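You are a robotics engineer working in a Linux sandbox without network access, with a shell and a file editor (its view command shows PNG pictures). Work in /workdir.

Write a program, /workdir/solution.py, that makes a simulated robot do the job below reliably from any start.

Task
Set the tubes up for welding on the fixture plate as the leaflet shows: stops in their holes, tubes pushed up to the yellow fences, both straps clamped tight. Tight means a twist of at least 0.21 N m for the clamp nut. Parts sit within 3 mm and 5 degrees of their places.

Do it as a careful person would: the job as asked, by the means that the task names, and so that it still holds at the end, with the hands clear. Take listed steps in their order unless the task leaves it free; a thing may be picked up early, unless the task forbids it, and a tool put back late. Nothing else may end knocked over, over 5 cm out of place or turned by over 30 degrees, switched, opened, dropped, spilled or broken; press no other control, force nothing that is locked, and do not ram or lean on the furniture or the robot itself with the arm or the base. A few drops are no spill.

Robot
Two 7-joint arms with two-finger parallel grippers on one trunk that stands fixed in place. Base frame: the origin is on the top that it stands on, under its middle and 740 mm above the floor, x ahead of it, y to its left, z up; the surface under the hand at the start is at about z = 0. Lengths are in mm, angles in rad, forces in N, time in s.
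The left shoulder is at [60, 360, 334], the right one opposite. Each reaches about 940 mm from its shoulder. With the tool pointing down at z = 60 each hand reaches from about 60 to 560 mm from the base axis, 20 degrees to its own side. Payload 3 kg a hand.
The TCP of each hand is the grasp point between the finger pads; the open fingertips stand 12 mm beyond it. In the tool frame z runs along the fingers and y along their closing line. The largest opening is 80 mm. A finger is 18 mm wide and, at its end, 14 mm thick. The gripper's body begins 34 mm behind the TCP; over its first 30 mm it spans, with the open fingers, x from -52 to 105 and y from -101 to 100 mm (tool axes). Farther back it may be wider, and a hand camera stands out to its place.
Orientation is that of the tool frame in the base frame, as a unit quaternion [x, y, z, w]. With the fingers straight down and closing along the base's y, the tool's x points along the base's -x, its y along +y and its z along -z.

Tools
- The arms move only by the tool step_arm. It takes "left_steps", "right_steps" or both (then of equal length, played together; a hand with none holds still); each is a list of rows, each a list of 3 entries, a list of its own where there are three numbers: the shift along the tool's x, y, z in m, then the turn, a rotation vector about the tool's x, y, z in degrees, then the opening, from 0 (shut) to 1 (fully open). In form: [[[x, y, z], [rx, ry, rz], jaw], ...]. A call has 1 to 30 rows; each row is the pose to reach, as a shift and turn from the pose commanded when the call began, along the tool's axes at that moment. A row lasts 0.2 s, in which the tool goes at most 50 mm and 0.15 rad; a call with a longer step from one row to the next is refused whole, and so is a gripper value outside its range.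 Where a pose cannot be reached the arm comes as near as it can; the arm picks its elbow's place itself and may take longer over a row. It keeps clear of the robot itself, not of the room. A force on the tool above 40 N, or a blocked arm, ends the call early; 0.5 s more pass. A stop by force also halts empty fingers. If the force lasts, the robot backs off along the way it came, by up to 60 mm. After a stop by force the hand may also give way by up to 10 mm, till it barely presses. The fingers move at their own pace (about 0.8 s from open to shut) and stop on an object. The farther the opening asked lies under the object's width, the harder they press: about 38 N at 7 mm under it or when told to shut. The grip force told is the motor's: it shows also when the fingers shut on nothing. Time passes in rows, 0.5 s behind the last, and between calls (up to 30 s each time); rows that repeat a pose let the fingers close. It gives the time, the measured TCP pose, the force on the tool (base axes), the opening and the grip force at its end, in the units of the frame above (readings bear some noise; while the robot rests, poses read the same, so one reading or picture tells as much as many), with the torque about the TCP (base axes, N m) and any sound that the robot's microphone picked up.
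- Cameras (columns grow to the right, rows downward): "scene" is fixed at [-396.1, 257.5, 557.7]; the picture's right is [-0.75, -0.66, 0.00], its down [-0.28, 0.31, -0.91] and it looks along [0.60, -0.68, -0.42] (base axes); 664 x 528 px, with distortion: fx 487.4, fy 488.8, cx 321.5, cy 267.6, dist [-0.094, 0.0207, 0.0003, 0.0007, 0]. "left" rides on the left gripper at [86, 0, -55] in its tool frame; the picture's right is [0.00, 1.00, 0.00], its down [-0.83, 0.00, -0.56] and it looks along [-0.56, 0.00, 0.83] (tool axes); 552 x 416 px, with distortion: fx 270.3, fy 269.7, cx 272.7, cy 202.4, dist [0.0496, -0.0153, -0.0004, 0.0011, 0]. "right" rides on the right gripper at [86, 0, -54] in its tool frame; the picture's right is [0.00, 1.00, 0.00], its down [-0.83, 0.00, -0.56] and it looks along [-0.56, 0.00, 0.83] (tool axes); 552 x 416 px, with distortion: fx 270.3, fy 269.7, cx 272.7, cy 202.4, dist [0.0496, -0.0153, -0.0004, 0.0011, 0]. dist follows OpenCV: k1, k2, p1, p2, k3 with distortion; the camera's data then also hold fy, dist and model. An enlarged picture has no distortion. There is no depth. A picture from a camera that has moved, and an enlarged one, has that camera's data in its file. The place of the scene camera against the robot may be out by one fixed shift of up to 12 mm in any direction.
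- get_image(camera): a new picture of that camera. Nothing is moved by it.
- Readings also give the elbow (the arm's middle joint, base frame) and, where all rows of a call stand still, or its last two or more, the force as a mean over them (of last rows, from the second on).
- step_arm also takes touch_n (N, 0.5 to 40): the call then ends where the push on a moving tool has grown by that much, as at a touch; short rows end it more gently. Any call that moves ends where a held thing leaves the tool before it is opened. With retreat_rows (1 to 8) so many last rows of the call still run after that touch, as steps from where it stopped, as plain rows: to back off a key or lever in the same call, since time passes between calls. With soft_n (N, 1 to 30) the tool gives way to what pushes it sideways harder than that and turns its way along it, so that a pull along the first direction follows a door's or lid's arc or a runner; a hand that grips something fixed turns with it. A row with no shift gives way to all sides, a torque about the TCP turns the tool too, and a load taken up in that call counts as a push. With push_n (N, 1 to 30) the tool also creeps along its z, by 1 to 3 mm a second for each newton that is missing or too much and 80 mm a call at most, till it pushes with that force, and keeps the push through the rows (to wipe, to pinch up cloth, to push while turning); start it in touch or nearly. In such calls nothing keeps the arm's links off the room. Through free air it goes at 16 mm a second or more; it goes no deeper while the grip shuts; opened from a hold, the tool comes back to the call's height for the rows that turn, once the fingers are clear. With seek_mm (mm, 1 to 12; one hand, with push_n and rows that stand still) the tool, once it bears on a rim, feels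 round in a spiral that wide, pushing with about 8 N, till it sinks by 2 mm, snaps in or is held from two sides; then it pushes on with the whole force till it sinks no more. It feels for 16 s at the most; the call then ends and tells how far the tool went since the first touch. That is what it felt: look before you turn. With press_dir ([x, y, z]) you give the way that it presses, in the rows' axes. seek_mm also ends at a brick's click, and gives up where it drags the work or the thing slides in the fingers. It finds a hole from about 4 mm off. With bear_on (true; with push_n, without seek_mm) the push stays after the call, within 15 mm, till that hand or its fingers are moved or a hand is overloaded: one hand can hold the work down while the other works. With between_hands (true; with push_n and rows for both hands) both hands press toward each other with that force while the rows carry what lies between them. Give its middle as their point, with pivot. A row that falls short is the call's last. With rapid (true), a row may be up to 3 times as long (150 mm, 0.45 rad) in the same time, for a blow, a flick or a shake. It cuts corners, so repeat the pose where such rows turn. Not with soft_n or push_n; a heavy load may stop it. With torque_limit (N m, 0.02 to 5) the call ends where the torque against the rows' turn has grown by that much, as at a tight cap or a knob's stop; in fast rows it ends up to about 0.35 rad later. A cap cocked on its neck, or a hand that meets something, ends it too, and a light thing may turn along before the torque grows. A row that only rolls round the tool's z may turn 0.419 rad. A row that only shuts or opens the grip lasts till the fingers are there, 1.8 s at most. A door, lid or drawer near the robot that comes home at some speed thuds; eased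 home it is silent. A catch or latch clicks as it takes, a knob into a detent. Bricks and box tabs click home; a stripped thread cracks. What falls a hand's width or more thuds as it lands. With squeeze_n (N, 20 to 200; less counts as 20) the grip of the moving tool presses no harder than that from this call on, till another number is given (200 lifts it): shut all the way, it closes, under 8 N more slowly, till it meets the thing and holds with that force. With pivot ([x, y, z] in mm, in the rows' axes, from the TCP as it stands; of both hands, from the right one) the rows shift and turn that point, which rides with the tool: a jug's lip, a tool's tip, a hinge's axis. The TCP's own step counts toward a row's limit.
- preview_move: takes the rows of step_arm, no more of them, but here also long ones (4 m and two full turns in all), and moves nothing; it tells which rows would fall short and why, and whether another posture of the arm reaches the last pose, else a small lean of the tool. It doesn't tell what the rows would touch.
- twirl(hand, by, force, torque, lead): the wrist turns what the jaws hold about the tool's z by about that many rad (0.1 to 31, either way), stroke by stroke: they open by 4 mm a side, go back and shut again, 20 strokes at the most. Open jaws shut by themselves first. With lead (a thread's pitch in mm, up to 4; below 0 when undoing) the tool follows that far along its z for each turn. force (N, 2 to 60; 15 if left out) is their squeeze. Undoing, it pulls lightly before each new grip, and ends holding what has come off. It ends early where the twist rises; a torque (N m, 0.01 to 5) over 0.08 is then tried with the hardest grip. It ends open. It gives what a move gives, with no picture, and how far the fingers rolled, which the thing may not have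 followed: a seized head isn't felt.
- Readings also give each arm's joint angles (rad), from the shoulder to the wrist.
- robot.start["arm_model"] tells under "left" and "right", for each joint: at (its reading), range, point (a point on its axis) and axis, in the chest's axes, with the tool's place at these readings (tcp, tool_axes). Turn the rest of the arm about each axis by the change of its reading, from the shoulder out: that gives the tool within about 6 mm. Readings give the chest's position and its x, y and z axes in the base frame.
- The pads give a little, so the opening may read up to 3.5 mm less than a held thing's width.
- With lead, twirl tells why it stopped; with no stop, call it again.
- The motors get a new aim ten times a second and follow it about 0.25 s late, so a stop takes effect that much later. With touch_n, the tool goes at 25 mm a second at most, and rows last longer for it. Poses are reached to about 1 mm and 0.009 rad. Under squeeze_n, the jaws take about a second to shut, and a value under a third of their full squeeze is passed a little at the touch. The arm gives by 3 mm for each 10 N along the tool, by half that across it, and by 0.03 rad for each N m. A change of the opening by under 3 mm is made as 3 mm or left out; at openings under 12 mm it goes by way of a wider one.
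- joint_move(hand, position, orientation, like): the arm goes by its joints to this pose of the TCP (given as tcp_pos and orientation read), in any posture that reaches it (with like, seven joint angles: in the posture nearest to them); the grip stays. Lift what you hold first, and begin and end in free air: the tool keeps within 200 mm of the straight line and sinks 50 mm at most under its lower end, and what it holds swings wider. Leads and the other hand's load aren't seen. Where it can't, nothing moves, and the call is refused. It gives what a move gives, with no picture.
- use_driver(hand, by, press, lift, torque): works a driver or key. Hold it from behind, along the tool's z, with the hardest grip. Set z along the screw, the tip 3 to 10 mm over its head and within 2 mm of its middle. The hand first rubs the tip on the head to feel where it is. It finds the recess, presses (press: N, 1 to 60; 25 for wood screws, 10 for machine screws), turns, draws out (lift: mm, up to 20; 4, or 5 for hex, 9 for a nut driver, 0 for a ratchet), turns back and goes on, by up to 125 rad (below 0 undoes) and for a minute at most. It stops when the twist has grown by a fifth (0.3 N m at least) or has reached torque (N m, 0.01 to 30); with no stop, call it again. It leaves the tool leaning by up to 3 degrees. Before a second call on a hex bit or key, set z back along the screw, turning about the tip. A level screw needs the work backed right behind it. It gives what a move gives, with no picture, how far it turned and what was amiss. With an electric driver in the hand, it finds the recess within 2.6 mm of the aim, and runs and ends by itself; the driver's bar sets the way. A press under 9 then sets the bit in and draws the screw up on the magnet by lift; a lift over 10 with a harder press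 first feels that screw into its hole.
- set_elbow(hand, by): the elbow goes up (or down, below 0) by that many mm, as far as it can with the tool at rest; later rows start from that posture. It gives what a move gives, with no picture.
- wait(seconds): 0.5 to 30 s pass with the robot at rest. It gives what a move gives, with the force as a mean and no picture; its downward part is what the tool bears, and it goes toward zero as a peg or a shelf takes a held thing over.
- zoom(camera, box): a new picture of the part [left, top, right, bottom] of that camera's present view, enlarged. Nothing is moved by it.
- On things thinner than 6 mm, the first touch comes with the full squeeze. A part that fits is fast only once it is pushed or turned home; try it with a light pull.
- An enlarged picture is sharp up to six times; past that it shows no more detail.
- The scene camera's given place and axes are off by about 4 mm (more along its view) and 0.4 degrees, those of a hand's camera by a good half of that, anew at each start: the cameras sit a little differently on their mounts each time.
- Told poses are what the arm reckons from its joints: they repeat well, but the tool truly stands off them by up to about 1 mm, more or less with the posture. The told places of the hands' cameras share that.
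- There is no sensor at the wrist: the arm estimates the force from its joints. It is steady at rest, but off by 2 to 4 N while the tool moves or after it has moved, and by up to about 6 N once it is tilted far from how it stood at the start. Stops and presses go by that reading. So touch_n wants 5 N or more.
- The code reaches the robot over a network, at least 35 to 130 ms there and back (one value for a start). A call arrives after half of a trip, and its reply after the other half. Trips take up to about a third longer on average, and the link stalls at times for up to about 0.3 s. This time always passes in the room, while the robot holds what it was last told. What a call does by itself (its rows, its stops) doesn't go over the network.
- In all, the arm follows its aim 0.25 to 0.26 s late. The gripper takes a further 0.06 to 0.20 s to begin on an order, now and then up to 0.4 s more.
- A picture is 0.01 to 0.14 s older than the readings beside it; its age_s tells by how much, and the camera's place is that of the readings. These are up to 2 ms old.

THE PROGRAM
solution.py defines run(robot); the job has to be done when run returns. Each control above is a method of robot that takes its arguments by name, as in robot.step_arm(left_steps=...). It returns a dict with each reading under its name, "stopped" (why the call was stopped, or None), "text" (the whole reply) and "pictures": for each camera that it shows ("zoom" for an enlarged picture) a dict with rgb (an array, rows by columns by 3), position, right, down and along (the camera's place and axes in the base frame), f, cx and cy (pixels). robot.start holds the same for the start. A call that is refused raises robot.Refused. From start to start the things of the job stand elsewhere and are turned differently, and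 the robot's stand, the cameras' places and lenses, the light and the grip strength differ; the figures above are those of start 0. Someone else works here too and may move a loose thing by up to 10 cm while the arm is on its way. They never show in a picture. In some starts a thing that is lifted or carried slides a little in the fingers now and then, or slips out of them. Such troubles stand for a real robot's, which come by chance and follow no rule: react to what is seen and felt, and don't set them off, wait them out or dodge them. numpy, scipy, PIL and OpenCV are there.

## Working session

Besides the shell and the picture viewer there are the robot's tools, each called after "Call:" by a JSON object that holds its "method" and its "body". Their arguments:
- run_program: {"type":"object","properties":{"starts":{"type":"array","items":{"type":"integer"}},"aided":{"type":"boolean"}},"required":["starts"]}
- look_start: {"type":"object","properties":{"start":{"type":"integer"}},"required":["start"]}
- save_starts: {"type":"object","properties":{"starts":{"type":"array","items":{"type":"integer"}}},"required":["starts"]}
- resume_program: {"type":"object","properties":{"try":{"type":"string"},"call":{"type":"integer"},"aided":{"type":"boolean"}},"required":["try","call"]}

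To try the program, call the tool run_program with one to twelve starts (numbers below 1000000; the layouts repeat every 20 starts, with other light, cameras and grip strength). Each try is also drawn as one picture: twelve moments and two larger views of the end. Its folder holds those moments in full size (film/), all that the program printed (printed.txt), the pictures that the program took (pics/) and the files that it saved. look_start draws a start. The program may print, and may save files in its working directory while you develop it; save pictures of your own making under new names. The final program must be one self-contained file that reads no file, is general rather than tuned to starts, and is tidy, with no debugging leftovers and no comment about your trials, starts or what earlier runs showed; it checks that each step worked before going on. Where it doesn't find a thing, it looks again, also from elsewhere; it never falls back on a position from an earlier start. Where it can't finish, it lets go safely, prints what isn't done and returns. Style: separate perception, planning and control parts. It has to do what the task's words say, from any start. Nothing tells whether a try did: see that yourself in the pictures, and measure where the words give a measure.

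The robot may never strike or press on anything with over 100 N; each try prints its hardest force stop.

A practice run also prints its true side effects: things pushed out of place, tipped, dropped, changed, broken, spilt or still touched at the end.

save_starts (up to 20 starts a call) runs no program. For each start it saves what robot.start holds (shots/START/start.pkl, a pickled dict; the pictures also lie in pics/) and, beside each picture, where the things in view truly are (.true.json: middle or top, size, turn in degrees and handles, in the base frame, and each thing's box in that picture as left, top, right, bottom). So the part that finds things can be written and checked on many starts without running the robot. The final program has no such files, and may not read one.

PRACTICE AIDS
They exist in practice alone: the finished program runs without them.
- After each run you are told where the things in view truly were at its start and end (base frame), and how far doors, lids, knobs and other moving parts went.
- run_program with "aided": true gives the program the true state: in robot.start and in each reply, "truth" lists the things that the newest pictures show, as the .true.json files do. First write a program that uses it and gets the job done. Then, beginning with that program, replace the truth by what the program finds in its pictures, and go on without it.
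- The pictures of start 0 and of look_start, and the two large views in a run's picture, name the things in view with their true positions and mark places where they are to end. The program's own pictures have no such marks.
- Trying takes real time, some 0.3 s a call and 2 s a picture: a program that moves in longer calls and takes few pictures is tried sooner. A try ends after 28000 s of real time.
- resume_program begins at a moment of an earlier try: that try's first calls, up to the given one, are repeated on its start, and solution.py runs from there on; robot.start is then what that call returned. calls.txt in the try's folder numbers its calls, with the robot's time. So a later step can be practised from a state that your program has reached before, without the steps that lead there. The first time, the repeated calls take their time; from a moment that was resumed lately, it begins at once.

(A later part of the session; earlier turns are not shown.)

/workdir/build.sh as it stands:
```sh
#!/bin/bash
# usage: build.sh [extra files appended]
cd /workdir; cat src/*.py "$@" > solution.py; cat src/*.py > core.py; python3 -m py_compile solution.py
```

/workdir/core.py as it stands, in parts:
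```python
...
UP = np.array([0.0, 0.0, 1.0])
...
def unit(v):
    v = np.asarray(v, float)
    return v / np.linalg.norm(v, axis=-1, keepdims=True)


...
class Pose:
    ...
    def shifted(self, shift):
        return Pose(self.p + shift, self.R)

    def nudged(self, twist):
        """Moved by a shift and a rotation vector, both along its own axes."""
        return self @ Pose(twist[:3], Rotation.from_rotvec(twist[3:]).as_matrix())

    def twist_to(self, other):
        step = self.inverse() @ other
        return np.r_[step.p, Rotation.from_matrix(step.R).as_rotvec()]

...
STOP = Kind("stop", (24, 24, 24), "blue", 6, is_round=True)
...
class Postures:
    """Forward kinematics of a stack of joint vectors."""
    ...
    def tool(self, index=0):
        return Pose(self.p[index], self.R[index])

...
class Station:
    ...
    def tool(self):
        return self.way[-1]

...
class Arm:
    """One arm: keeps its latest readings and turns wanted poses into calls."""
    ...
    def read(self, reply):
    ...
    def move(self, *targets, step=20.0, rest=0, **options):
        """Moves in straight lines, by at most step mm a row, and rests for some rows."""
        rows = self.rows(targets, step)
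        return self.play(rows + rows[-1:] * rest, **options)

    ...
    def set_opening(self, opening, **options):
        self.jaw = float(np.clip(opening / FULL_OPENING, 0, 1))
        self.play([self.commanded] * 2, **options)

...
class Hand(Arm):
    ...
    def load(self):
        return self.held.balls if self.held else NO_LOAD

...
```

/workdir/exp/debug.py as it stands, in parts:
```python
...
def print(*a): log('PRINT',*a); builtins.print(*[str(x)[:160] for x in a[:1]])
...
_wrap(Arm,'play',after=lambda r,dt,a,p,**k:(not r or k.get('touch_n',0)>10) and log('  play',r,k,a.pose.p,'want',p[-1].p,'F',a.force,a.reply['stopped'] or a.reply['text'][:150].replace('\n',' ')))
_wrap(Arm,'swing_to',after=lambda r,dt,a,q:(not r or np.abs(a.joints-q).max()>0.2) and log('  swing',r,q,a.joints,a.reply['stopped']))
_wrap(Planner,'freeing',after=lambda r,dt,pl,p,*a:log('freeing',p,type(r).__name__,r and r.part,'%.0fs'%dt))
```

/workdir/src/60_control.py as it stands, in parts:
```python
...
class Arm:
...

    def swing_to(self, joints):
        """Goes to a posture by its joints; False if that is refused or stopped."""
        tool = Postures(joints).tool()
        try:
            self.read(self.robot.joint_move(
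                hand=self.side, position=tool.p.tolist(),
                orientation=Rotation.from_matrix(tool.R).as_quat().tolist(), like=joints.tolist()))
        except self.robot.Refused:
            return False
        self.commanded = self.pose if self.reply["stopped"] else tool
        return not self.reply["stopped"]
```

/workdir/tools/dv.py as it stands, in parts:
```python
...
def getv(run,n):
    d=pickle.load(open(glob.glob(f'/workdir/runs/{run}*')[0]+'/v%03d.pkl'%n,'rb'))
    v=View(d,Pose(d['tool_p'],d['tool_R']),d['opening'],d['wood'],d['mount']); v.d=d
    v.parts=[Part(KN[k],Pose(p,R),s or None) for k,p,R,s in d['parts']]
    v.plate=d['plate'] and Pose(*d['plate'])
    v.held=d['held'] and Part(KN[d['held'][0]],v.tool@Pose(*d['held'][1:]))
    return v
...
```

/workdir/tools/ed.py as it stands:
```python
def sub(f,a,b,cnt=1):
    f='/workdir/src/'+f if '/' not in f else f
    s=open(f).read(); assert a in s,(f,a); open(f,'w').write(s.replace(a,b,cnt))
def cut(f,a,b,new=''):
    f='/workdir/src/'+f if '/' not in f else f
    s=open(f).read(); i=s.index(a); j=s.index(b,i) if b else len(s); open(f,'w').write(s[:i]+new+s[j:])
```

Call:
{"method": "resume_program", "body": {"try": "019_start9", "call": 35}}

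```text
start 9: the program ran to its end; ended at 90 s after 15 calls; force stops 0; side effects: wf stop1 is still touched; picture: runs/021_start9/film.png
truly, at the start (base frame, mm): long tube middle [557.0, -107.0, 13.0], turned 180.0 degrees; long tube middle [370.0, -154.0, 13.0], turned -1.0 degrees; short tube middle [247.0, -250.0, 13.0], turned -36.0 degrees; short tube middle [468.0, -286.0, 13.0], turned 89.0 degrees; short tube middle [68.0, -589.0, 13.0], turned -111.0 degrees; round stop middle [165.0, -483.0, 17.0], turned 49.0 degrees; round stop middle [81.0, -729.0, 17.0], turned 127.0 degrees; round stop middle [23.0, -763.0, 17.0], turned -98.0 degrees; round stop middle [106.0, -461.0, 17.0], turned -175.0 degrees; round stop middle [448.0, -754.0, 17.0], turned -128.0 degrees; round stop middle [206.0, -658.0, 17.0], turned 21.0 degrees; clamp strap middle [558.0, -759.0, 6.0], turned -46.0 degrees; clamp strap middle [439.0, -654.0, 6.0], turned -88.0 degrees; clamp nut middle [363.0, -771.0, 6.0], turned -110.0 degrees; clamp nut middle [497.0, -608.0, 6.0], turned 85.0 degrees; rubber glide middle [486.0, -6.0, 6.0], turned -90.0 degrees
truly, at the end (base frame, mm): long tube middle [557.0, -107.0, 13.0], turned 180.0 degrees; long tube middle [370.0, -154.0, 13.0], turned -1.0 degrees; short tube middle [247.0, -250.0, 13.0], turned -36.0 degrees; short tube middle [468.0, -286.0, 13.0], turned 89.0 degrees; short tube middle [68.0, -589.0, 13.0], turned -111.0 degrees; round stop middle [327.0, -713.0, 117.0], turned 172.0 degrees; round stop middle [23.0, -763.0, 17.0], turned -98.0 degrees; round stop middle [448.0, -754.0, 17.0], turned -128.0 degrees; round stop middle [206.0, -658.0, 17.0], turned 21.0 degrees; clamp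 strap middle [558.0, -759.0, 6.0], turned -46.0 degrees; clamp strap middle [439.0, -654.0, 6.0], turned -88.0 degrees; clamp nut middle [363.0, -771.0, 6.0], turned -110.0 degrees; clamp nut middle [497.0, -608.0, 6.0], turned 85.0 degrees; stop block middle [260.0, -765.0, 9.0], turned -90.0 degrees; upturned stool frame middle [335.0, 315.0, 60.0], turned -90.0 degrees; welding leaflet middle [646.0, -419.0, 133.0], turned -89.0 degrees
0.12 ok [-0.22  0.09 -0.73  2.74 -0.95 -0.06 -0.93] [ 366. -670.  134.]
0.25 ok [-0.1   0.07 -0.8   2.75 -1.13 -0.13 -0.8 ] [ 393. -624.  139.]
0.38 ok [-0.14  0.04 -0.7   2.76 -1.35 -0.19 -0.64] [ 408. -573.  145.]
0.50 ok [-0.14  0.02 -0.66  2.77 -1.56 -0.26 -0.5 ] [ 408. -522.  149.]
0.62 ok [-0.1   0.01 -0.64  2.74 -1.92 -0.32 -0.19] [ 395. -476.  151.]
0.75 ok [-0.08 -0.01 -0.61  2.75 -2.13 -0.39 -0.04] [ 369. -437.  152.]
0.88 ok [-0.06 -0.03 -0.56  2.74 -2.4  -0.46  0.17] [ 335. -412.  153.]
1.00 ok [-0.06 -0.05 -0.52  2.75 -2.63 -0.53  0.35] [ 295. -403.  155.]
back refused [-0.24  0.11 -0.76  2.73 -0.71  0.01 -1.11] [ 328. -708.  126.]
q6 refused [-0.24  0.11 -0.76  2.73 -0.71 -0.1  -1.11] [ 349. -710.  141.]
q6 refused [-0.24  0.11 -0.76  2.73 -0.71 -0.2  -1.11] [ 366. -711.  156.]
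q6 refused [-0.24  0.11 -0.76  2.73 -0.71 -0.3  -1.11] [ 381. -711.  172.]
q6 ok [-0.21  0.11 -0.81  2.73 -0.75 -0.4  -1.07] [ 394. -711.  190.]
q6 ok [-0.2   0.11 -0.81  2.73 -0.73 -0.5  -1.08] [ 407. -709.  209.]
back ok [-0.26  0.1  -0.75  2.73 -0.7   0.02 -1.11] [ 329. -707.  126.]
```

```bash
cd /workdir; python3 - <<'E'
from core import *
np.set_printoptions(precision=2,suppress=True,linewidth=170)
def m(a,b,tag):
    a,b=np.array(a),np.array(b); P=Postures(np.linspace(a,b,41)); t=np.linspace(0,1,41)[:,None]
    p=P.p; line=unit(p[-1]-p[0]); d=np.linalg.norm(np.cross(p-p[0],line),axis=1).max(); dt=np.linalg.norm(p-(p[0]+t*(p[-1]-p[0])),axis=1).max()
    tw=P.tool(0).twist_to(P.tool(40)); rot=max(np.linalg.norm(P.tool(0).nudged(tw*t[i]).twist_to(P.tool(i))[3:]) for i in range(41))
    g=np.einsum('nji,j->ni',P.R,UP); tilt=np.degrees(np.arccos(np.clip(np.maximum(g@g[0],g@g[-1]),-1,1))).max(); t0=np.degrees(np.arccos(np.clip(g@g[0],-1,1)))
    print(tag,'dev %.0f devt %.0f sink %.0f rise %.0f rotdev %.0f tilt %.0f from start max %.0f end %.0f len %.0f dq %.2f turn %.0f'%(d,dt,min(p[0,2],p[-1,2])-p[:,2].min(),p[:,2].max()-max(p[0,2],p[-1,2]),np.degrees(rot),tilt,t0.max(),t0[-1],np.linalg.norm(p[-1]-p[0]),np.abs(a-b).max(),np.degrees(np.linalg.norm(tw[3:]))))
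s=[-0.06,-0.05,-0.52,2.75,-2.63,-0.53,0.35]
for q6,tag in ((0.01,'R'),(-0.1,'R'),(-0.2,'R'),(-0.3,'R'),(-0.4,'ok')): m(s,[-0.24,0.11,-0.76,2.73,-0.71,q6,-1.11],tag)
a=[-0.24,0.11,-0.76,2.73,-0.71,0.01,-1.11]
for b in ([-0.2,-0.05,-0.38,2.75,-2.62,-0.53,0.33],[-0.2,-0.05,-0.38,2.75,-2.62,-0.35,0.33],[0.8,-0.09,-1.36,2.74,-2.7,-0.53,0.39],[-1.85,0.24,1.66,2.79,2.69,-0.54,0.9]): m(a,b,'R')
a=[-0.36,0.11,-0.7,2.77,-1.35,-0.22,0.81]
for b in ([-0.07,-0.05,-0.51,2.75,-2.67,-0.55,0.47],[-0.26,-0.1,-0.18,2.66,-2.46,-0.5,0.67],[-0.96,0.15,-0.37,2.69,0.91,0.39,-2.19],[-0.45,0.22,-0.87,2.67,1.06,0.48,-2.29]): m(a,b,'R')
import pickle
Q=[pickle.load(open('runs/019_start9/v%03d.pkl'%n,'rb'))['q'] for n in range(1,16)]
m([-0.24,0.11,-0.76,2.73,-0.71,0.01,-1.11],Q[13],'ok held')
m(Q[12],[-0.24,0.11,-0.76,2.73,-0.71,0.01,-1.11],'ok held')
for i in range(12): m(Q[i],Q[i+1],'ok? %d'%i)
E
```

```text
R dev 100 devt 102 sink 0 rise 0 rotdev 14 tilt 15 from start max 23 end 23 len 309 dq 1.92 turn 60
R dev 97 devt 100 sink 0 rise 2 rotdev 12 tilt 14 from start max 23 end 23 len 313 dq 1.92 turn 59
R dev 96 devt 100 sink 0 rise 6 rotdev 11 tilt 14 from start max 25 end 25 len 317 dq 1.92 turn 59
R dev 95 devt 101 sink 0 rise 1 rotdev 11 tilt 15 from start max 27 end 27 len 322 dq 1.92 turn 60
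ok dev 95 devt 102 sink 0 rise 0 rotdev 11 tilt 17 from start max 31 end 31 len 327 dq 1.92 turn 61
R dev 99 devt 102 sink 0 rise 0 rotdev 14 tilt 15 from start max 23 end 23 len 308 dq 1.91 turn 60
R dev 80 devt 84 sink 0 rise 2 rotdev 9 tilt 9 from start max 13 end 13 len 276 dq 1.91 turn 55
R dev 105 devt 107 sink 0 rise 4 rotdev 15 tilt 16 from start max 25 end 25 len 317 dq 1.99 turn 63
R dev 35 devt 122 sink 23 rise 0 rotdev 178 tilt 20 from start max 40 end 25 len 296 dq 3.40 turn 97
R dev 57 devt 63 sink 0 rise 0 rotdev 2 tilt 5 from start max 7 end 7 len 238 dq 1.32 turn 122
R dev 46 devt 54 sink 0 rise 0 rotdev 4 tilt 8 from start max 13 end 13 len 262 dq 1.11 turn 108
R dev 67 devt 81 sink 0 rise 1 rotdev 18 tilt 17 from start max 20 end 6 len 236 dq 3.00 turn 28
R dev 65 devt 87 sink 0 rise 0 rotdev 21 tilt 19 from start max 23 end 6 len 240 dq 3.10 turn 28
ok held dev 39 devt 47 sink 0 rise 0 rotdev 9 tilt 15 from start max 29 end 29 len 222 dq 1.67 turn 54
ok held dev 37 devt 60 sink 0 rise 0 rotdev 15 tilt 18 from start max 30 end 30 len 259 dq 1.82 turn 54
ok? 0 dev 25 devt 26 sink 0 rise 2 rotdev 3 tilt 3 from start max 3 end 0 len 276 dq 0.60 turn 0
ok? 1 dev 37 devt 40 sink 26 rise 0 rotdev 29 tilt 29 from start max 29 end 0 len 254 dq 2.86 turn 180
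ok? 2 dev 68 devt 70 sink 0 rise 67 rotdev 6 tilt 6 from start max 6 end 0 len 252 dq 1.10 turn 0
ok? 3 dev 114 devt 114 sink 0 rise 54 rotdev 2 tilt 2 from start max 2 end 0 len 651 dq 1.57 turn 0
ok? 4 dev 40 devt 51 sink 28 rise 0 rotdev 177 tilt 28 from start max 28 end 0 len 229 dq 2.60 turn 180
ok? 5 dev 83 devt 84 sink 0 rise 0 rotdev 4 tilt 3 from start max 4 end 4 len 481 dq 0.97 turn 4
ok? 6 dev 9 devt 11 sink 0 rise 0 rotdev 4 tilt 4 from start max 4 end 0 len 67 dq 1.07 turn 90
ok? 7 dev 103 devt 125 sink 0 rise 32 rotdev 26 tilt 21 from start max 21 end 10 len 35 dq 2.17 turn 91
ok? 8 dev 20 devt 54 sink 29 rise 0 rotdev 178 tilt 20 from start max 35 end 20 len 45 dq 3.22 turn 92
ok? 9 dev 2 devt 4 sink 1 rise 0 rotdev 4 tilt 10 from start max 15 end 15 len 21 dq 1.98 turn 91
ok? 10 dev 3 devt 3 sink 1 rise 0 rotdev 3 tilt 3 from start max 3 end 0 len 10 dq 1.09 turn 90
ok? 11 dev 43 devt 43 sink 0 rise 0 rotdev 8 tilt 20 from start max 30 end 30 len 349 dq 2.76 turn 94
```

```bash
cd /workdir; cat > exp/probe_jm.py <<'E'
np.set_printoptions(precision=2,suppress=True,linewidth=170)
def run(robot):
    A=Arm(robot,'right'); a=A.joints.copy()
    def go(q,like=True):
        q=np.array(q); t=Postures(q).tool()
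        try:
            A.read(robot.joint_move(hand='right',position=t.p.tolist(),orientation=Rotation.from_matrix(t.R).as_quat().tolist(),**({'like':q.tolist()} if like else {}))); return True
        except robot.Refused as e: return False
    def home():
        s=A.joints.copy()
        for t in (0.25,0.5,0.75,1): go(s+t*(a-s))
    b=np.array([-0.2,-0.05,-0.38,2.75,-2.62,-0.53,0.33])
    def scan(tag):
        out=[]
        for t in (1,0.85,0.7,0.55,0.4):
            c=A.reply['clock']; ok=go(a+t*(b-a)); out.append((t,ok,round(A.reply['clock']-c,1)))
            if ok: home()
        print(tag,out)
    scan('held')
    print('no like',go(b,False),A.joints); home(); print(A.joints)
    A.commanded=A.pose; p=A.pose; A.jaw=0; A.move(p.shifted([0,0,-70]),step=10); A.set_opening(24+16); A.move(p,step=10); home()
    scan('empty')
E
./build.sh exp/probe_jm.py
```

```text
(no output)
```

Call:
{"method": "resume_program", "body": {"try": "019_start9", "call": 35}}

```text
start 9: the program ran to its end; ended at 130 s after 46 calls; force stops 0; side effects: none; picture: runs/022_start9/film.png
truly, at the start (base frame, mm): long tube middle [557.0, -107.0, 13.0], turned 180.0 degrees; long tube middle [370.0, -154.0, 13.0], turned -1.0 degrees; short tube middle [247.0, -250.0, 13.0], turned -36.0 degrees; short tube middle [468.0, -286.0, 13.0], turned 89.0 degrees; short tube middle [68.0, -589.0, 13.0], turned -111.0 degrees; round stop middle [165.0, -483.0, 17.0], turned 49.0 degrees; round stop middle [81.0, -729.0, 17.0], turned 127.0 degrees; round stop middle [23.0, -763.0, 17.0], turned -98.0 degrees; round stop middle [106.0, -461.0, 17.0], turned -175.0 degrees; round stop middle [448.0, -754.0, 17.0], turned -128.0 degrees; round stop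 middle [206.0, -658.0, 17.0], turned 21.0 degrees; clamp strap middle [558.0, -759.0, 6.0], turned -46.0 degrees; clamp strap middle [439.0, -654.0, 6.0], turned -88.0 degrees; clamp nut middle [363.0, -771.0, 6.0], turned -110.0 degrees; clamp nut middle [497.0, -608.0, 6.0], turned 85.0 degrees; rubber glide middle [486.0, -6.0, 6.0], turned -90.0 degrees
truly, at the end (base frame, mm): long tube middle [557.0, -107.0, 13.0], turned 180.0 degrees; long tube middle [370.0, -154.0, 13.0], turned -1.0 degrees; short tube middle [247.0, -250.0, 13.0], turned -36.0 degrees; short tube middle [468.0, -286.0, 13.0], turned 89.0 degrees; short tube middle [68.0, -589.0, 13.0], turned -111.0 degrees; round stop middle [335.0, -687.0, 12.0], turned 167.0 degrees; round stop middle [23.0, -763.0, 17.0], turned -98.0 degrees; round stop middle [448.0, -754.0, 17.0], turned -128.0 degrees; round stop middle [206.0, -658.0, 17.0], turned 21.0 degrees; clamp strap middle [558.0, -759.0, 6.0], turned -46.0 degrees; clamp strap middle [439.0, -654.0, 6.0], turned -88.0 degrees; clamp nut middle [363.0, -771.0, 6.0], turned -110.0 degrees; clamp nut middle [497.0, -608.0, 6.0], turned 85.0 degrees; stop block middle [260.0, -765.0, 9.0], turned -90.0 degrees; upturned stool frame middle [335.0, 315.0, 60.0], turned -90.0 degrees; welding leaflet middle [646.0, -419.0, 133.0], turned -89.0 degrees
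held [(1, False, 0.0), (0.85, False, 0.0), (0.7, False, 0.0), (0.55, False, 0.0), (0.4, True, 2.0)]
no like False [-0.26  0.11 -0.75  2.74 -0.7   0.01 -1.11]
[-0.26  0.11 -0.75  2.73 -0.7   0.01 -1.11]
empty [(1, True, 3.4), (0.85, True, 3.0), (0.7, True, 2.6), (0.55, True, 2.2), (0.4, True, 1.8)]
```

```bash
cd /workdir; export OMP_NUM_THREADS=1 OPENBLAS_NUM_THREADS=1; python3 tools/dv.py 019_start9 24 29 14 31; python3 - <<'E'
import sys; sys.path.insert(0,'/workdir/tools')
from dv import *
for n in (28,29,30,36):
    v=getv('019_start9',n); print(n,v.tool.p,[(p.pose.p.round().tolist(),p.is_upright) for p in v.parts if p.kind is STOP])
E
```

```text
28 [230.1 -35.1 357.8] [([205.0, -658.0, 22.0], np.True_), ([104.0, -460.0, 22.0], np.True_), ([164.0, -482.0, 22.0], np.True_), ([448.0, -753.0, 22.0], np.True_), ([21.0, -764.0, 22.0], np.True_), ([115.0, -696.0, 22.0], np.True_)]
29 [ 111.2 -696.6   82.5] [([105.0, -460.0, 22.0], np.True_), ([112.0, -697.0, 22.0], np.True_), ([21.0, -765.0, 22.0], np.True_), ([164.0, -483.0, 22.0], np.True_), ([448.0, -754.0, 22.0], np.True_), ([205.0, -658.0, 22.0], np.True_)]
30 [ 340.3 -404.7  356.9] [([105.0, -460.0, 22.0], np.True_), ([112.0, -697.0, 22.0], np.True_), ([21.0, -765.0, 22.0], np.True_), ([164.0, -483.0, 22.0], np.True_), ([448.0, -754.0, 22.0], np.True_), ([205.0, -658.0, 22.0], np.True_)]
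36 [  23.1 -764.5   83.2] [([205.0, -658.0, 22.0], np.True_), ([164.0, -483.0, 22.0], np.True_), ([104.0, -461.0, 22.0], np.True_), ([448.0, -754.0, 22.0], np.True_), ([42.0, -721.0, 12.0], np.False_), ([21.0, -765.0, 22.0], np.True_)]
```

View /workdir/v/t.png

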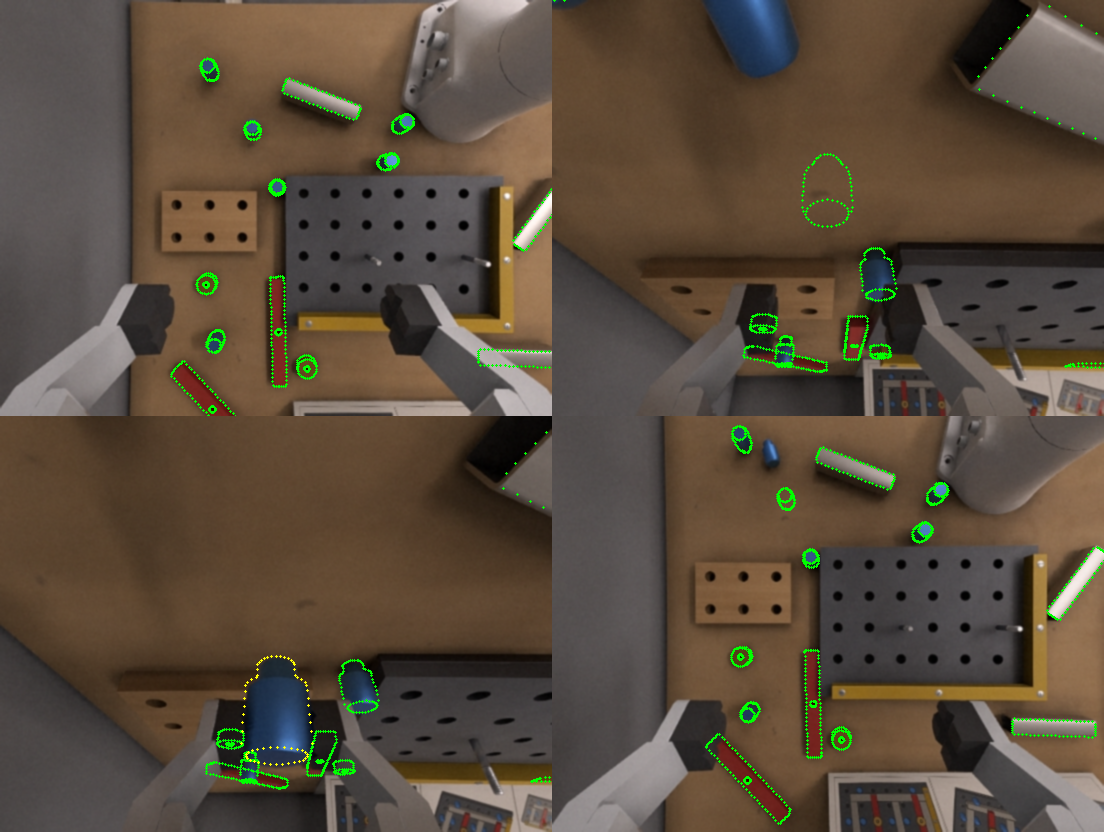

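```bash
cd /workdir; python3 - <<'E'
exec(open('tools/ed.py').read())
cut('60_control.py','    def swing_to',None,'''    def swing_to(self, joints, halvings=4):
        """Goes to a posture by its joints, in shorter legs if a long one is refused.

        False if it is refused even so, or stopped.
        """
        tool = Postures(joints).tool()
        try:
            self.read(self.robot.joint_move(
                hand=self.side, position=tool.p.tolist(),
                orientation=Rotation.from_matrix(tool.R).as_quat().tolist(), like=joints.tolist()))
        except self.robot.Refused:
            return halvings > 0 and all(self.swing_to(posture, halvings - 1)
                                        for posture in ((self.joints + joints) / 2, joints))
        self.commanded = self.pose if self.reply["stopped"] else tool
        return not self.reply["stopped"]
''')
sub('exp/debug.py',"after=lambda r,dt,a,q:(not r","after=lambda r,dt,a,q,*x:(not r")
E
./build.sh exp/debug.py
```

```text
(no output)
```

Call:
{"method": "run_program", "body": {"starts": [9]}}

```text
start 9: the program ran to its end; ended at 676 s after 383 calls; force stops 0; side effects: wf nut1 is still touched; picture: runs/023_start9/film.png
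truly, at the start (base frame, mm): long tube middle [557.0, -107.0, 13.0], turned 180.0 degrees; long tube middle [370.0, -154.0, 13.0], turned -1.0 degrees; short tube middle [247.0, -250.0, 13.0], turned -36.0 degrees; short tube middle [468.0, -286.0, 13.0], turned 89.0 degrees; short tube middle [68.0, -589.0, 13.0], turned -111.0 degrees; round stop middle [165.0, -483.0, 17.0], turned 49.0 degrees; round stop middle [81.0, -729.0, 17.0], turned 127.0 degrees; round stop middle [23.0, -763.0, 17.0], turned -98.0 degrees; round stop middle [106.0, -461.0, 17.0], turned -175.0 degrees; round stop middle [448.0, -754.0, 17.0], turned -128.0 degrees; round stop middle [206.0, -658.0, 17.0], turned 21.0 degrees; clamp strap middle [558.0, -759.0, 6.0], turned -46.0 degrees; clamp strap middle [439.0, -654.0, 6.0], turned -88.0 degrees; clamp nut middle [363.0, -771.0, 6.0], turned -110.0 degrees; clamp nut middle [497.0, -608.0, 6.0], turned 85.0 degrees; rubber glide middle [486.0, -6.0, 6.0], turned -90.0 degrees
truly, at the end (base frame, mm): long tube middle [241.0, -465.0, 33.0], turned 90.0 degrees; long tube middle [390.0, -465.0, 33.0], turned 90.0 degrees; short tube middle [316.0, -340.0, 33.0], turned 180.0 degrees; short tube middle [316.0, -440.0, 33.0], turned -180.0 degrees; short tube middle [316.0, -590.0, 33.0], turned -180.0 degrees; round stop middle [215.0, -365.0, 26.0], turned -98.0 degrees; round stop middle [215.0, -565.0, 26.0], turned -98.0 degrees; round stop middle [315.0, -615.0, 26.0], turned 140.0 degrees; round stop middle [315.0, -465.0, 26.0], turned 142.0 degrees; round stop middle [315.0, -415.0, 26.0], turned -39.0 degrees; clamp strap middle [314.0, -364.0, 51.0], turned 90.0 degrees; clamp strap middle [315.0, -515.0, 51.0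], turned -90.0 degrees; clamp nut middle [363.0, -771.0, 6.0], turned -110.0 degrees; clamp nut middle [92.0, -672.0, 61.0], turned 114.0 degrees; stop block middle [260.0, -765.0, 9.0], turned -90.0 degrees; upturned stool frame middle [335.0, 315.0, 60.0], turned -90.0 degrees
Looking again: the nut sits askew in the fingers.
The job is not finished: the nut sits askew in the fingers.
```

```bash
cd /workdir; cat runs/023_start9/log.txt | cut -c1-200
```

```text
  46 stock v12 16s [6, 2, 3, 2, 2] plate [ 364.68 -364.91   20.55] clutter []
  46 == put_in stop [-150.    0.   12.]
  46 pick the stop at (79, -730) cost 0.6 0.1 0.2 (79,-730,27.9 y0 p-15) -> (215,-366,38.5 y135 p-15) open 40.0 40.0
  66   settle v13 stop m 0.88 s 1.00 d [ 2.52  0.65 -0.  ] at [  81.93 -729.09   22.  ] sd [0.39 0.26]
  71   descend gap 0.5 off [ 0.14 -0.21] cmd [-0.24  0.11  0.5 ] deg 0.35 F [0.8 0.6 1.8] 
  74   picked w 22.6 F [ 1.4 -0.3 -0.4]
  83   held v14 m 0.87 s 0.58 d [-1.23  0.03 -0.13] deg [-0.   -0.46  0.  ] sd [1.15 0.81]
  83   shift [ 0.51 -0.43]
  88   play False {'touch_n': 8.0} [ 216.6 -366.5   48.2] want [ 216.09 -366.6    38.85] F [-0.2  2.   2.6] stopped in row 5 (right hand): the force on the tool changed by as much as was asked; the co
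  88   descend gap 9.7 off [0.15 0.1 ] cmd [0.15 0.1  9.68] deg 0.29 F [-0.2  2.   2.6] stopped in row 5 (right hand): the force on the tool changed by as much as was asked; the commanded pose now lie
  92   play False {'push_n': 12, 'press_dir': [0.2535245656396252, 0.0008945877441479122, 0.9673285348473947], 'seek_mm': 4} [ 214.7 -365.3   36.4] want [ 216.6 -366.5   48.2] F [-0.66  1.47  8.27] st
  92   bear False {'seek_mm': 4} [ 214.7 -365.3   36.4] F [-0.66  1.47  8.27] clock: 92.1 left_tcp_pos: [360.8, 429.4, 420.6] left_orientation: [0.0, 1.0, 0.0, 0.0] left_contact_force: [-0.1, -1.5, 0.
  95 == put_in stop [-150. -200.   12.]
  95 pick the stop at (22, -765) cost 0.0 0.2 0.2 (22,-765,28.0 y0 p0) -> (215,-565,38.6 y0 p0) open 40.0 40.0
 105   settle v15 stop m 0.87 s 1.00 d [ 2.11  1.37 -0.  ] at [  23.66 -763.26   22.  ] sd [0.34 0.25]
 111   descend gap 0.2 off [-0.56 -0.04] cmd [ 0.16  0.04 -0.  ] deg 0.36 F [-1.  -0.4  1.7] 
 114   picked w 22.8 F [1.7 1.  2. ]
 119   swing True [-1.66  0.23  0.87  2.65  2.66 -0.38 -3.49] [-1.87  0.29  1.13  2.69  2.45 -0.41 -3.25] None
 119   swing True [-1.66  0.23  0.87  2.65  2.66 -0.38 -3.49] [-1.87  0.29  1.13  2.69  2.45 -0.41 -3.25] None
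 119   held v16 m 1.00 s 0.56 d [-1.55  0.09  0.4 ] deg [-0.01 -0.39 -0.  ] sd [1.14 0.82]
 119   shift [ 0.18 -0.32]
 124   play False {'touch_n': 8.0} [ 212.7 -565.4   48.3] want [ 212.94 -565.44   39.24] F [0.3 1.8 3.1] stopped in row 5 (right hand): the force on the tool changed by as much as was asked; the comma
 124   descend gap 9.1 off [-0.17 -0.03] cmd [-0.17 -0.03  9.13] deg 0.39 F [0.3 1.8 3.1] stopped in row 5 (right hand): the force on the tool changed by as much as was asked; the commanded pose now l
 129   play False {'push_n': 12, 'press_dir': [-0.006011867738909745, 0.0039819123979272465, 0.9999740005719875], 'seek_mm': 4} [ 215.5 -564.8   36.4] want [ 212.7 -565.4   48.3] F [0.94 0.89 9.27] st
 129   bear False {'seek_mm': 4} [ 215.5 -564.8   36.4] F [0.94 0.89 9.27] clock: 128.7 left_tcp_pos: [360.7, 429.5, 420.6] left_orientation: [0.0, 1.0, 0.0, 0.0] left_contact_force: [0.0, -1.9, 0.1] 
 132 == put_in stop [-50. -50.  12.]
 132 pick the stop at (205, -657) cost 0.0 0.4 0.2 (205,-657,28.0 y90 p0) -> (315,-415,38.6 y30 p0) open 40.0 40.0
 137   settle v17 stop m 0.63 s 1.00 d [0.59 0.83 0.  ] at [ 205.61 -656.58   22.  ] sd [0.28 0.36]
 142   descend gap 0.2 off [-0.11  0.28] cmd [ 0.11  0.22 -0.1 ] deg 0.11 F [0.  1.4 1.9] 
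 145   picked w 22.6 F [ 0.4  1.5 -0.6]
 152   held v18 m 1.00 s 0.54 d [-2.19  0.2   0.69] deg [-0.02 -0.32 -0.  ] sd [1.22 0.89]
 152   shift [0.23 0.22]
 157   play False {'touch_n': 8.0} [ 313.5 -416.    47.8] want [ 313.52 -416.13   39.6 ] F [0.7 0.9 0.8] stopped in row 6 (right hand): the force on the tool changed by as much as was asked; the comma
 157   descend gap 8.4 off [ 0.09 -0.19] cmd [ 0.09 -0.19  8.35] deg 0.34 F [0.7 0.9 0.8] stopped in row 6 (right hand): the force on the tool changed by as much as was asked; the commanded pose now l
 162   play False {'push_n': 12, 'press_dir': [-0.008247253500479806, -0.00015810071015236724, 0.999965978328195], 'seek_mm': 4} [ 316.1 -414.    35.8] want [ 313.5 -416.    47.8] F [0.83 1.   7.88] s
 162   bear False {'seek_mm': 4} [ 316.1 -414.    35.8] F [0.83 1.   7.88] clock: 161.8 left_tcp_pos: [360.7, 429.7, 420.5] left_orientation: [0.0, 1.0, 0.0, 0.0] left_contact_force: [0.0, -2.2, 0.1] 
 164 == put_in stop [ -50. -100.   12.]
 164 pick the stop at (448, -753) cost 0.0 0.4 0.2 (448,-753,28.0 y120 p0) -> (315,-465,38.6 y30 p0) open 40.0 40.0
 170   settle v19 stop m 0.67 s 1.00 d [-0.6   0.85 -0.  ] at [ 447.42 -752.59   22.  ] sd [0.32 0.32]
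 175   descend gap 0.6 off [0.28 0.09] cmd [0.32 0.31 0.4 ] deg 0.28 F [0.3 1.7 0.7] 
 178   picked w 22.6 F [-1.3  0.5  0.5]
 186   held v20 m 1.00 s 0.56 d [-1.52  0.29  0.71] deg [-0.06 -0.09 -0.  ] sd [1.16 0.85]
 186   shift [0.13 0.1 ]
 190   play False {'touch_n': 8.0} [ 314.  -465.2   48.4] want [ 313.86 -465.52   39.63] F [1.1 1.8 3.3] stopped in row 5 (right hand): the force on the tool changed by as much as was asked; the comma
 190   descend gap 8.5 off [0.37 0.66] cmd [0.37 0.66 8.53] deg 0.38 F [1.1 1.8 3.3] stopped in row 5 (right hand): the force on the tool changed by as much as was asked; the commanded pose now lies o
 196   play False {'push_n': 12, 'press_dir': [-0.00683074715543747, 0.002302229585448791, 0.9999740199786367], 'seek_mm': 4} [ 315.9 -464.1   36.6] want [ 314.  -465.2   48.4] F [ 0.92  2.04 10.5 ] s
 196   bear False {'seek_mm': 4} [ 315.9 -464.1   36.6] F [ 0.92  2.04 10.5 ] clock: 196.5 left_tcp_pos: [360.7, 429.6, 420.5] left_orientation: [0.0, 1.0, 0.0, 0.0] left_contact_force: [-0.6, -1.1, 0
 199 == put_in stop [ -50. -200.   12.]
 199 pick the stop at (164, -482) cost 0.6 0.2 0.1 (165,-483,27.9 y164 p-15) -> (314,-565,38.5 y30 p-15) open 40.0 40.0
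 209   settle v21 stop m 0.89 s 0.94 d [-1.04 -0.16 -0.  ] at [ 162.81 -482.61   22.  ] sd [0.46 0.28]
 214   descend gap -0.2 off [ 0.54 -0.69] cmd [-0.04 -0.41 -0.1 ] deg 0.17 F [0.1 3.4 1.9] 
 217   picked w 22.8 F [-1.1  1.6 -0.4]
 225   held v22 m 0.97 s 0.56 d [ 0.21  0.07 -1.  ] deg [ 0. -0. -0.] sd [1.09 0.78]
 225   shift [-0.3   0.08]
 229   play False {'touch_n': 8.0} [ 312.8 -565.3   47.3] want [ 313.12 -565.24   36.99] F [1.5 1.6 0. ] stopped in row 4 (right hand): the force on the tool changed by as much as was asked; the comma
 229   descend gap 10.0 off [-0.81  0.12] cmd [-0.81  0.12  9.96] deg 0.44 F [1.5 1.6 0. ] stopped in row 4 (right hand): the force on the tool changed by as much as was asked; the commanded pose now 
 235   play False {'push_n': 12, 'press_dir': [0.24946927075148856, -0.0031948849811379715, 0.968377444832684], 'seek_mm': 4} [ 315.8 -564.3   35.8] want [ 312.8 -565.3   47.3] F [0.81 1.09 7.02] stop
 235   bear False {'seek_mm': 4} [ 315.8 -564.3   35.8] F [0.81 1.09 7.02] clock: 234.8 left_tcp_pos: [360.7, 429.6, 420.5] left_orientation: [0.0, 1.0, 0.0, 0.0] left_contact_force: [-0.5, -0.7, 0.2]
 238 == put_in stop [ -50. -250.   12.]
 238 pick the stop at (103, -460) cost 2.3 2.5 0.8 (104,-462,26.6 y-75 p58) -> (314,-617,37.1 y-119 p58) open 40.0 40.0
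 242   settle v23 stop m 1.00 s 1.00 d [ 2.86 -1.37 -0.  ] at [ 106.01 -461.     22.  ] sd [0.28 0.28]
 247   descend gap 0.3 off [0.23 0.56] cmd [ 0.37  0.14 -0.01] deg 0.51 F [-1.8  0.5  2. ] 
 250   picked w 22.6 F [-1.1  1.3 -2.2]
 254   held v24 m 0.64 s 0.50 d [-1.16  0.05  0.68] deg [ 0.   -0.78  0.01] sd [1.5  1.29]
 254   shift [-0.07 -0.62]
 259   descend gap 0.4 off [0.19 0.54] cmd [0.31 0.16 0.36] deg 0.30 F [ 0.5  0.7 -0.3] 
 262 == put_in long tube [ 25.5 -99.5  12.5]
 262 pick the long tube at (370, -154) cost 0.0 0.1 2.2 (370,-154,20.0 y-1 p0) -> (369,-473,40.6 y90 p0) open 41.0 31.0
 268   settle v25 long tube m 1.00 s 0.80 d [ 2.71 -0.58  0.  ] at [ 372.34 -154.56   12.5 ] sd [1.46 0.17]
 272   descend gap -0.4 off [0.16 0.06] cmd [ 0.14 -0.26 -0.3 ] deg 0.31 F [-0.1  2.3  0.4] 
 275   picked w 25.3 F [ 1.1  2.  -3.8]
 281   held v26 m 0.81 s 0.31 d [-0.01  0.02 -1.44] deg [-0.   -0.76  0.06] sd [4.  1.2]
 281   shift [-0.12 -0.11]
 286   play False {'touch_n': 8.0} [ 368.9 -472.9   39.7] want [ 369.34 -473.28   38.43] F [0.9 0.7 0.2] stopped in row 5 (right hand): the force on the tool changed by as much as was asked; the comma
 286   descend gap 1.0 off [-0.22  0.39] cmd [-0.22  0.39  0.99] deg 0.47 F [0.9 0.7 0.2] stopped in row 5 (right hand): the force on the tool changed by as much as was asked; the commanded pose now l
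 294   shift [-0.13 -0.28]
 294   inspect v27 long tube [-21.08 -10.62   0.  ] deg 0.30
 294 shove the long tube at (369, -475) [-0.06 10.51 -0.  ] (370,-631,39.6 y90 p0) cost 0.1
 304   descend gap 0.3 off [-0.02 -0.97] cmd [-0.18 -0.63 -0.05] deg 0.35 F [1.3 2.  2.2] 
 306   play True {'touch_n': 14} [ 369.7 -611.6   40.1] want [ 369.9  -609.82   39.55] F [-1.1 -7.5  0. ] clock: 306.0 left_tcp_pos: [360.7, 429.6, 420.5] left_orientation: [0.0, 1.0, 0.0, 0.0] left_c
 314   shift [-0.05 -0.16]
 314   inspect v28 long tube [-20.84  -0.38   0.  ] deg 0.33
 314 shove the long tube at (369, -465) [20.84  0.13  0.  ] (339,-490,46.6 y0 p0) cost 1.5
 328   descend gap 0.4 off [1.17 0.23] cmd [ 0.73 -0.13  0.45] deg 0.25 F [1.  1.3 1.7] 
 330   play True {'touch_n': 14} [ 368.5 -489.9   46.3] want [ 370.07 -489.54   46.55] F [-8.   2.2  0.1] clock: 330.4 left_tcp_pos: [360.7, 429.6, 420.5] left_orientation: [0.0, 1.0, 0.0, 0.0] left_c
 339   shift [-0.18 -0.17]
 339   inspect v29 long tube [-0.02 -0.88  0.  ] deg -0.24
 339 == put_in long tube [-123.5  -99.5   12.5]
 339 pick the long tube at (557, -107) cost 0.0 0.5 0.3 (557,-107,20.0 y179 p0) -> (261,-473,40.6 y90 p0) open 41.0 41.0
 345   settle v30 long tube m 1.00 s 0.80 d [-1.95 -0.97 -0.  ] at [ 554.7  -107.84   12.5 ] sd [1.45 0.15]
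 350   descend gap 0.4 off [0.6  0.14] cmd [0.3  0.07 0.1 ] deg 0.39 F [2.4 0.3 2.2] 
 353   picked w 25.3 F [ 0.7  1.7 -1.8]
 369   held v31 m 0.78 s 0.31 d [ 0.02 -0.04 -1.51] deg [-0.01 -0.68 -0.08] sd [4.   1.08]
 369   shift [0.06 0.06]
 374   descend gap 1.0 off [-0.15  0.69] cmd [-0.15  0.41 -0.25] deg 0.55 F [-0.3  1.5  1.1] 
 383   shift [-0.08 -0.25]
 383   inspect v32 long tube [ 19.63 -10.48   0.  ] deg -0.11
 383 shove the long tube at (261, -475) [ 0.02 10.44 -0.  ] (261,-630,39.6 y89 p0) cost 0.2
 394   descend gap 0.1 off [ 0.09 -0.17] cmd [ 0.41 -0.13  0.16] deg 0.25 F [2.4 1.5 2.1] 
 396   play True {'touch_n': 14} [ 261.  -611.5   39.8] want [ 260.64 -609.79   39.55] F [ 0.9 -4.8  0.3] clock: 396.0 left_tcp_pos: [360.7, 429.6, 420.5] left_orientation: [0.0, 1.0, 0.0, 0.0] left_c
 404   shift [ 0.01 -0.09]
 404   inspect v33 long tube [19.88 -0.34 -0.  ] deg -0.29
 404 shove the long tube at (261, -465) [-21.88   0.1    0.  ] (292,-440,46.6 y179 p0) cost 0.9
 416   descend gap -0.5 off [-0.02  0.28] cmd [ 0.12 -0.19  0.25] deg 0.24 F [3.1 0.2 2.1] 
 419   play True {'touch_n': 14} [ 260.6 -440.1   46. ] want [ 259.64 -440.03   46.55] F [4.6 1.4 4.2] clock: 418.9 left_tcp_pos: [360.7, 429.7, 420.5] left_orientation: [0.0, 1.0, 0.0, 0.0] left_cont
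 427   shift [-0.06  0.07]
 427   inspect v34 long tube [-2.1  -0.68  0.  ] deg -0.15
 427 == put_in short tube [-49.   25.5  12.5]
 427 pick the short tube at (247, -250) cost 3.4 0.2 2.9 (266,-264,29.0 y144 p0) -> (291,-340,55.1 y0 p0) open 41.0 41.0
 439   settle v35 short tube m 0.83 s 1.00 d [-0.7  -0.34  0.  ] at [ 245.91 -250.09   12.5 ] sd [0.37 0.31]
 444   descend gap 0.0 off [-0.15  0.22] cmd [0.05 0.28 0.  ] deg 0.19 F [0.9 3.2 2.9] 
 447   picked w 25.1 F [ 0.7  0.9 -0.7]
 455   held v36 m 1.00 s 0.49 d [ 2.07 -0.06 -1.5 ] deg [-0.01 -0.36  0.17] sd [1.98 1.13]
 455   shift [0.13 0.01]
 461   descend gap -0.5 off [-0.21 -0.67] cmd [ 0.01 -0.23 -0.11] deg 0.07 F [1.8 0.2 0.4] 
 464 == put_in short tube [-49.  -75.   12.5]
 464 pick the short tube at (468, -285) cost 1.4 0.2 0.5 (468,-261,20.0 y-90 p0) -> (291,-440,40.6 y0 p0) open 41.0 41.0
 472   settle v37 short tube m 0.94 s 1.00 d [ 1.   -0.29  0.  ] at [ 468.74 -285.44   12.5 ] sd [0.28 0.42]
 477   descend gap -0.2 off [0.24 0.25] cmd [0.26 0.35 0.4 ] deg 0.04 F [1.3 3.3 2.7] 
 480   picked w 25.2 F [ 2.3  2.1 -2.4]
 488   held v38 m 1.00 s 0.30 d [ 0.49  0.08 -1.35] deg [ 0.01 -0.91 -0.01] sd [2.8  1.19]
 488   shift [ 0.02 -0.01]
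 493   descend gap 0.4 off [ 0.04 -0.18] cmd [-0.24 -0.02  0.08] deg 0.34 F [-0.2  0.6  0.8] 
 497 == put_in short tube [ -49.  -225.    12.5]
 497 pick the short tube at (67, -589) cost 1.4 0.2 1.9 (58,-611,20.0 y69 p0) -> (291,-590,40.6 y0 p0) open 41.0 41.0
 503   settle v39 short tube m 1.00 s 1.00 d [1.65 0.53 0.  ] at [  68.33 -588.13   12.5 ] sd [0.26 0.38]
 508   descend gap -0.3 off [ 0.1 -0.4] cmd [ 0.  -0.   0.1] deg 0.26 F [0.2 1.5 2.1] 
 511   picked w 25.2 F [ 0.  -0.1  0.2]
 516   held v40 m 1.00 s 0.30 d [ 1.21  0.07 -1.1 ] deg [ 0.02 -0.75 -0.04] sd [2.8  1.21]
 516   shift [-0.08 -0.14]
 522   descend gap 0.9 off [-0.04  0.34] cmd [0.03 0.16 0.56] deg 0.14 F [-0.1  1.8  3.3] 
 531   shift [0.29 0.21]
 531   inspect v41 short tube [ 0.04 -1.29  0.  ] deg 0.11
 531 shove the short tube at (316, -341) [-0.   1.3 -0. ] (338,-376,46.6 y-179 p0) cost 1.5
 545   descend gap -0.1 off [-0.22 -0.23] cmd [0.12 0.23 0.45] deg 0.39 F [0.6 1.7 1.7] 
 546   play True {'touch_n': 14} [ 337.9 -365.6   46.3] want [ 338.09 -364.67   46.55] F [-0.7 -5.9  4.4] clock: 546.3 left_tcp_pos: [360.6, 429.8, 420.4] left_orientation: [0.0, 1.0, 0.0, 0.0] left_c
 554   shift [-0.01  0.17]
 554   inspect v42 short tube [-0.13 -0.54  0.  ] deg 0.26
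 558   shift [-0.04  0.01]
 558   inspect v43 long tube [-2.38 -0.73  0.  ] deg -0.10
 558 shove the long tube at (239, -465) [ 2.38 -0.    0.  ] (203,-465,41.5 y-90 p15) cost 1.1
 571   descend gap 0.5 off [0.06 0.24] cmd [-0.36  0.16  0.37] deg 0.38 F [-2.3  0.2  1.3] 
 572   play True {'touch_n': 14} [ 215.1 -465.    41.5] want [ 215.92 -465.16   41.48] F [-7.2 -0.1  3.4] clock: 572.4 left_tcp_pos: [360.6, 429.8, 420.5] left_orientation: [0.0, 1.0, 0.0, 0.0] left_c
 580   shift [-0.17 -0.1 ]
 580   inspect v44 long tube [-0.03 -0.32  0.  ] deg -0.18
 580 == put_in strap [-50.   0.  31.]
 580 pick the strap at (558, -759) cost 0.0 0.7 0.2 (558,-759,14.0 y-136 p0) -> (315,-365,59.6 y0 p0) open 38.0 38.0
 586   settle v45 strap m 1.00 s 1.00 d [-0.28 -0.33 -0.  ] at [ 558.12 -759.3     6.  ] sd [0.22 0.22]
 591   descend gap -0.2 off [0.38 0.1 ] cmd [-0.08  0.3   0.2 ] deg 0.35 F [2.5 1.5 3.8] 
 595   picked w 21.8 F [ 1.6  1.6 -2.2]
 606   held v46 m 1.00 s 0.64 d [-0.19 -0.24  0.28] deg [-0.01  0.45 -0.08] sd [0.23 0.41]
 606   shift [0. 0.]
 611   descend gap -0.2 off [0.21 0.39] cmd [ 0.69  0.52 -0.77] deg 0.12 F [2.5 0.  2.4] 
 615 == put_in strap [ -50. -150.   31.]
 615 pick the strap at (438, -655) cost 0.4 0.4 0.6 (450,-654,14.0 y-178 p0) -> (327,-515,59.6 y-179 p0) open 38.0 38.0
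 620   settle v47 strap m 0.96 s 0.97 d [-0.23  0.17 -0.  ] at [ 438.05 -654.4     6.  ] sd [0.37 0.23]
 625   descend gap 0.2 off [ 0.06 -0.02] cmd [-0.26 -0.08 -0.  ] deg 0.36 F [0.2 2.  1.9] 
 628   picked w 21.8 F [ 1.5  1.3 -2.8]
 637   held v48 m 1.00 s 0.59 d [ 0.27 -0.04 -0.62] deg [-0.   -0.02  0.02] sd [0.32 0.44]
 637   shift [0. 0.]
 642   play False {'touch_n': 8.0} [ 326.5 -515.2   59.2] want [ 326.34 -515.43   58.86] F [1.4 1.2 2.3] stopped in row 13 (right hand): the force on the tool changed by as much as was asked; the comm
 642   descend gap 0.1 off [-0.02 -0.23] cmd [-0.02 -0.23  0.07] deg 0.47 F [1.4 1.2 2.3] stopped in row 13 (right hand): the force on the tool changed by as much as was asked; the commanded pose now 
 645 == put_in nut [-50.   0.  43.]
 645 pick the nut at (496, -608) cost 0.0 0.4 0.9 (496,-608,14.0 y-29 p0) -> (315,-365,82.6 y-59 p0) open 46.0 46.0
 650   settle v49 nut m 0.67 s 1.00 d [-0.07 -0.43 -0.  ] at [ 495.88 -608.68    6.  ] sd [0.35 0.34]
 655   descend gap 0.1 off [ 0.22 -0.92] cmd [ 0.18 -0.48  0.  ] deg 0.38 F [0.2 1.5 1.6] 
 658   picked w 29.2 F [ 2.1  0.3 -1.6]
 665   held v50 m 0.44 s 0.50 d [-0.77 -0.02 -0.22] deg [ 0.02  1.53 -0.  ] sd [2.82 1.75]
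 665 PRINT Looking again: the nut sits askew in the fingers.
 676   held v51 m 0.44 s 0.50 d [-0.61  0.1  -0.3 ] deg [-0.02  1.57  0.  ] sd [2.85 1.8 ]
 676 PRINT The job is not finished: the nut sits askew in the fingers.
```

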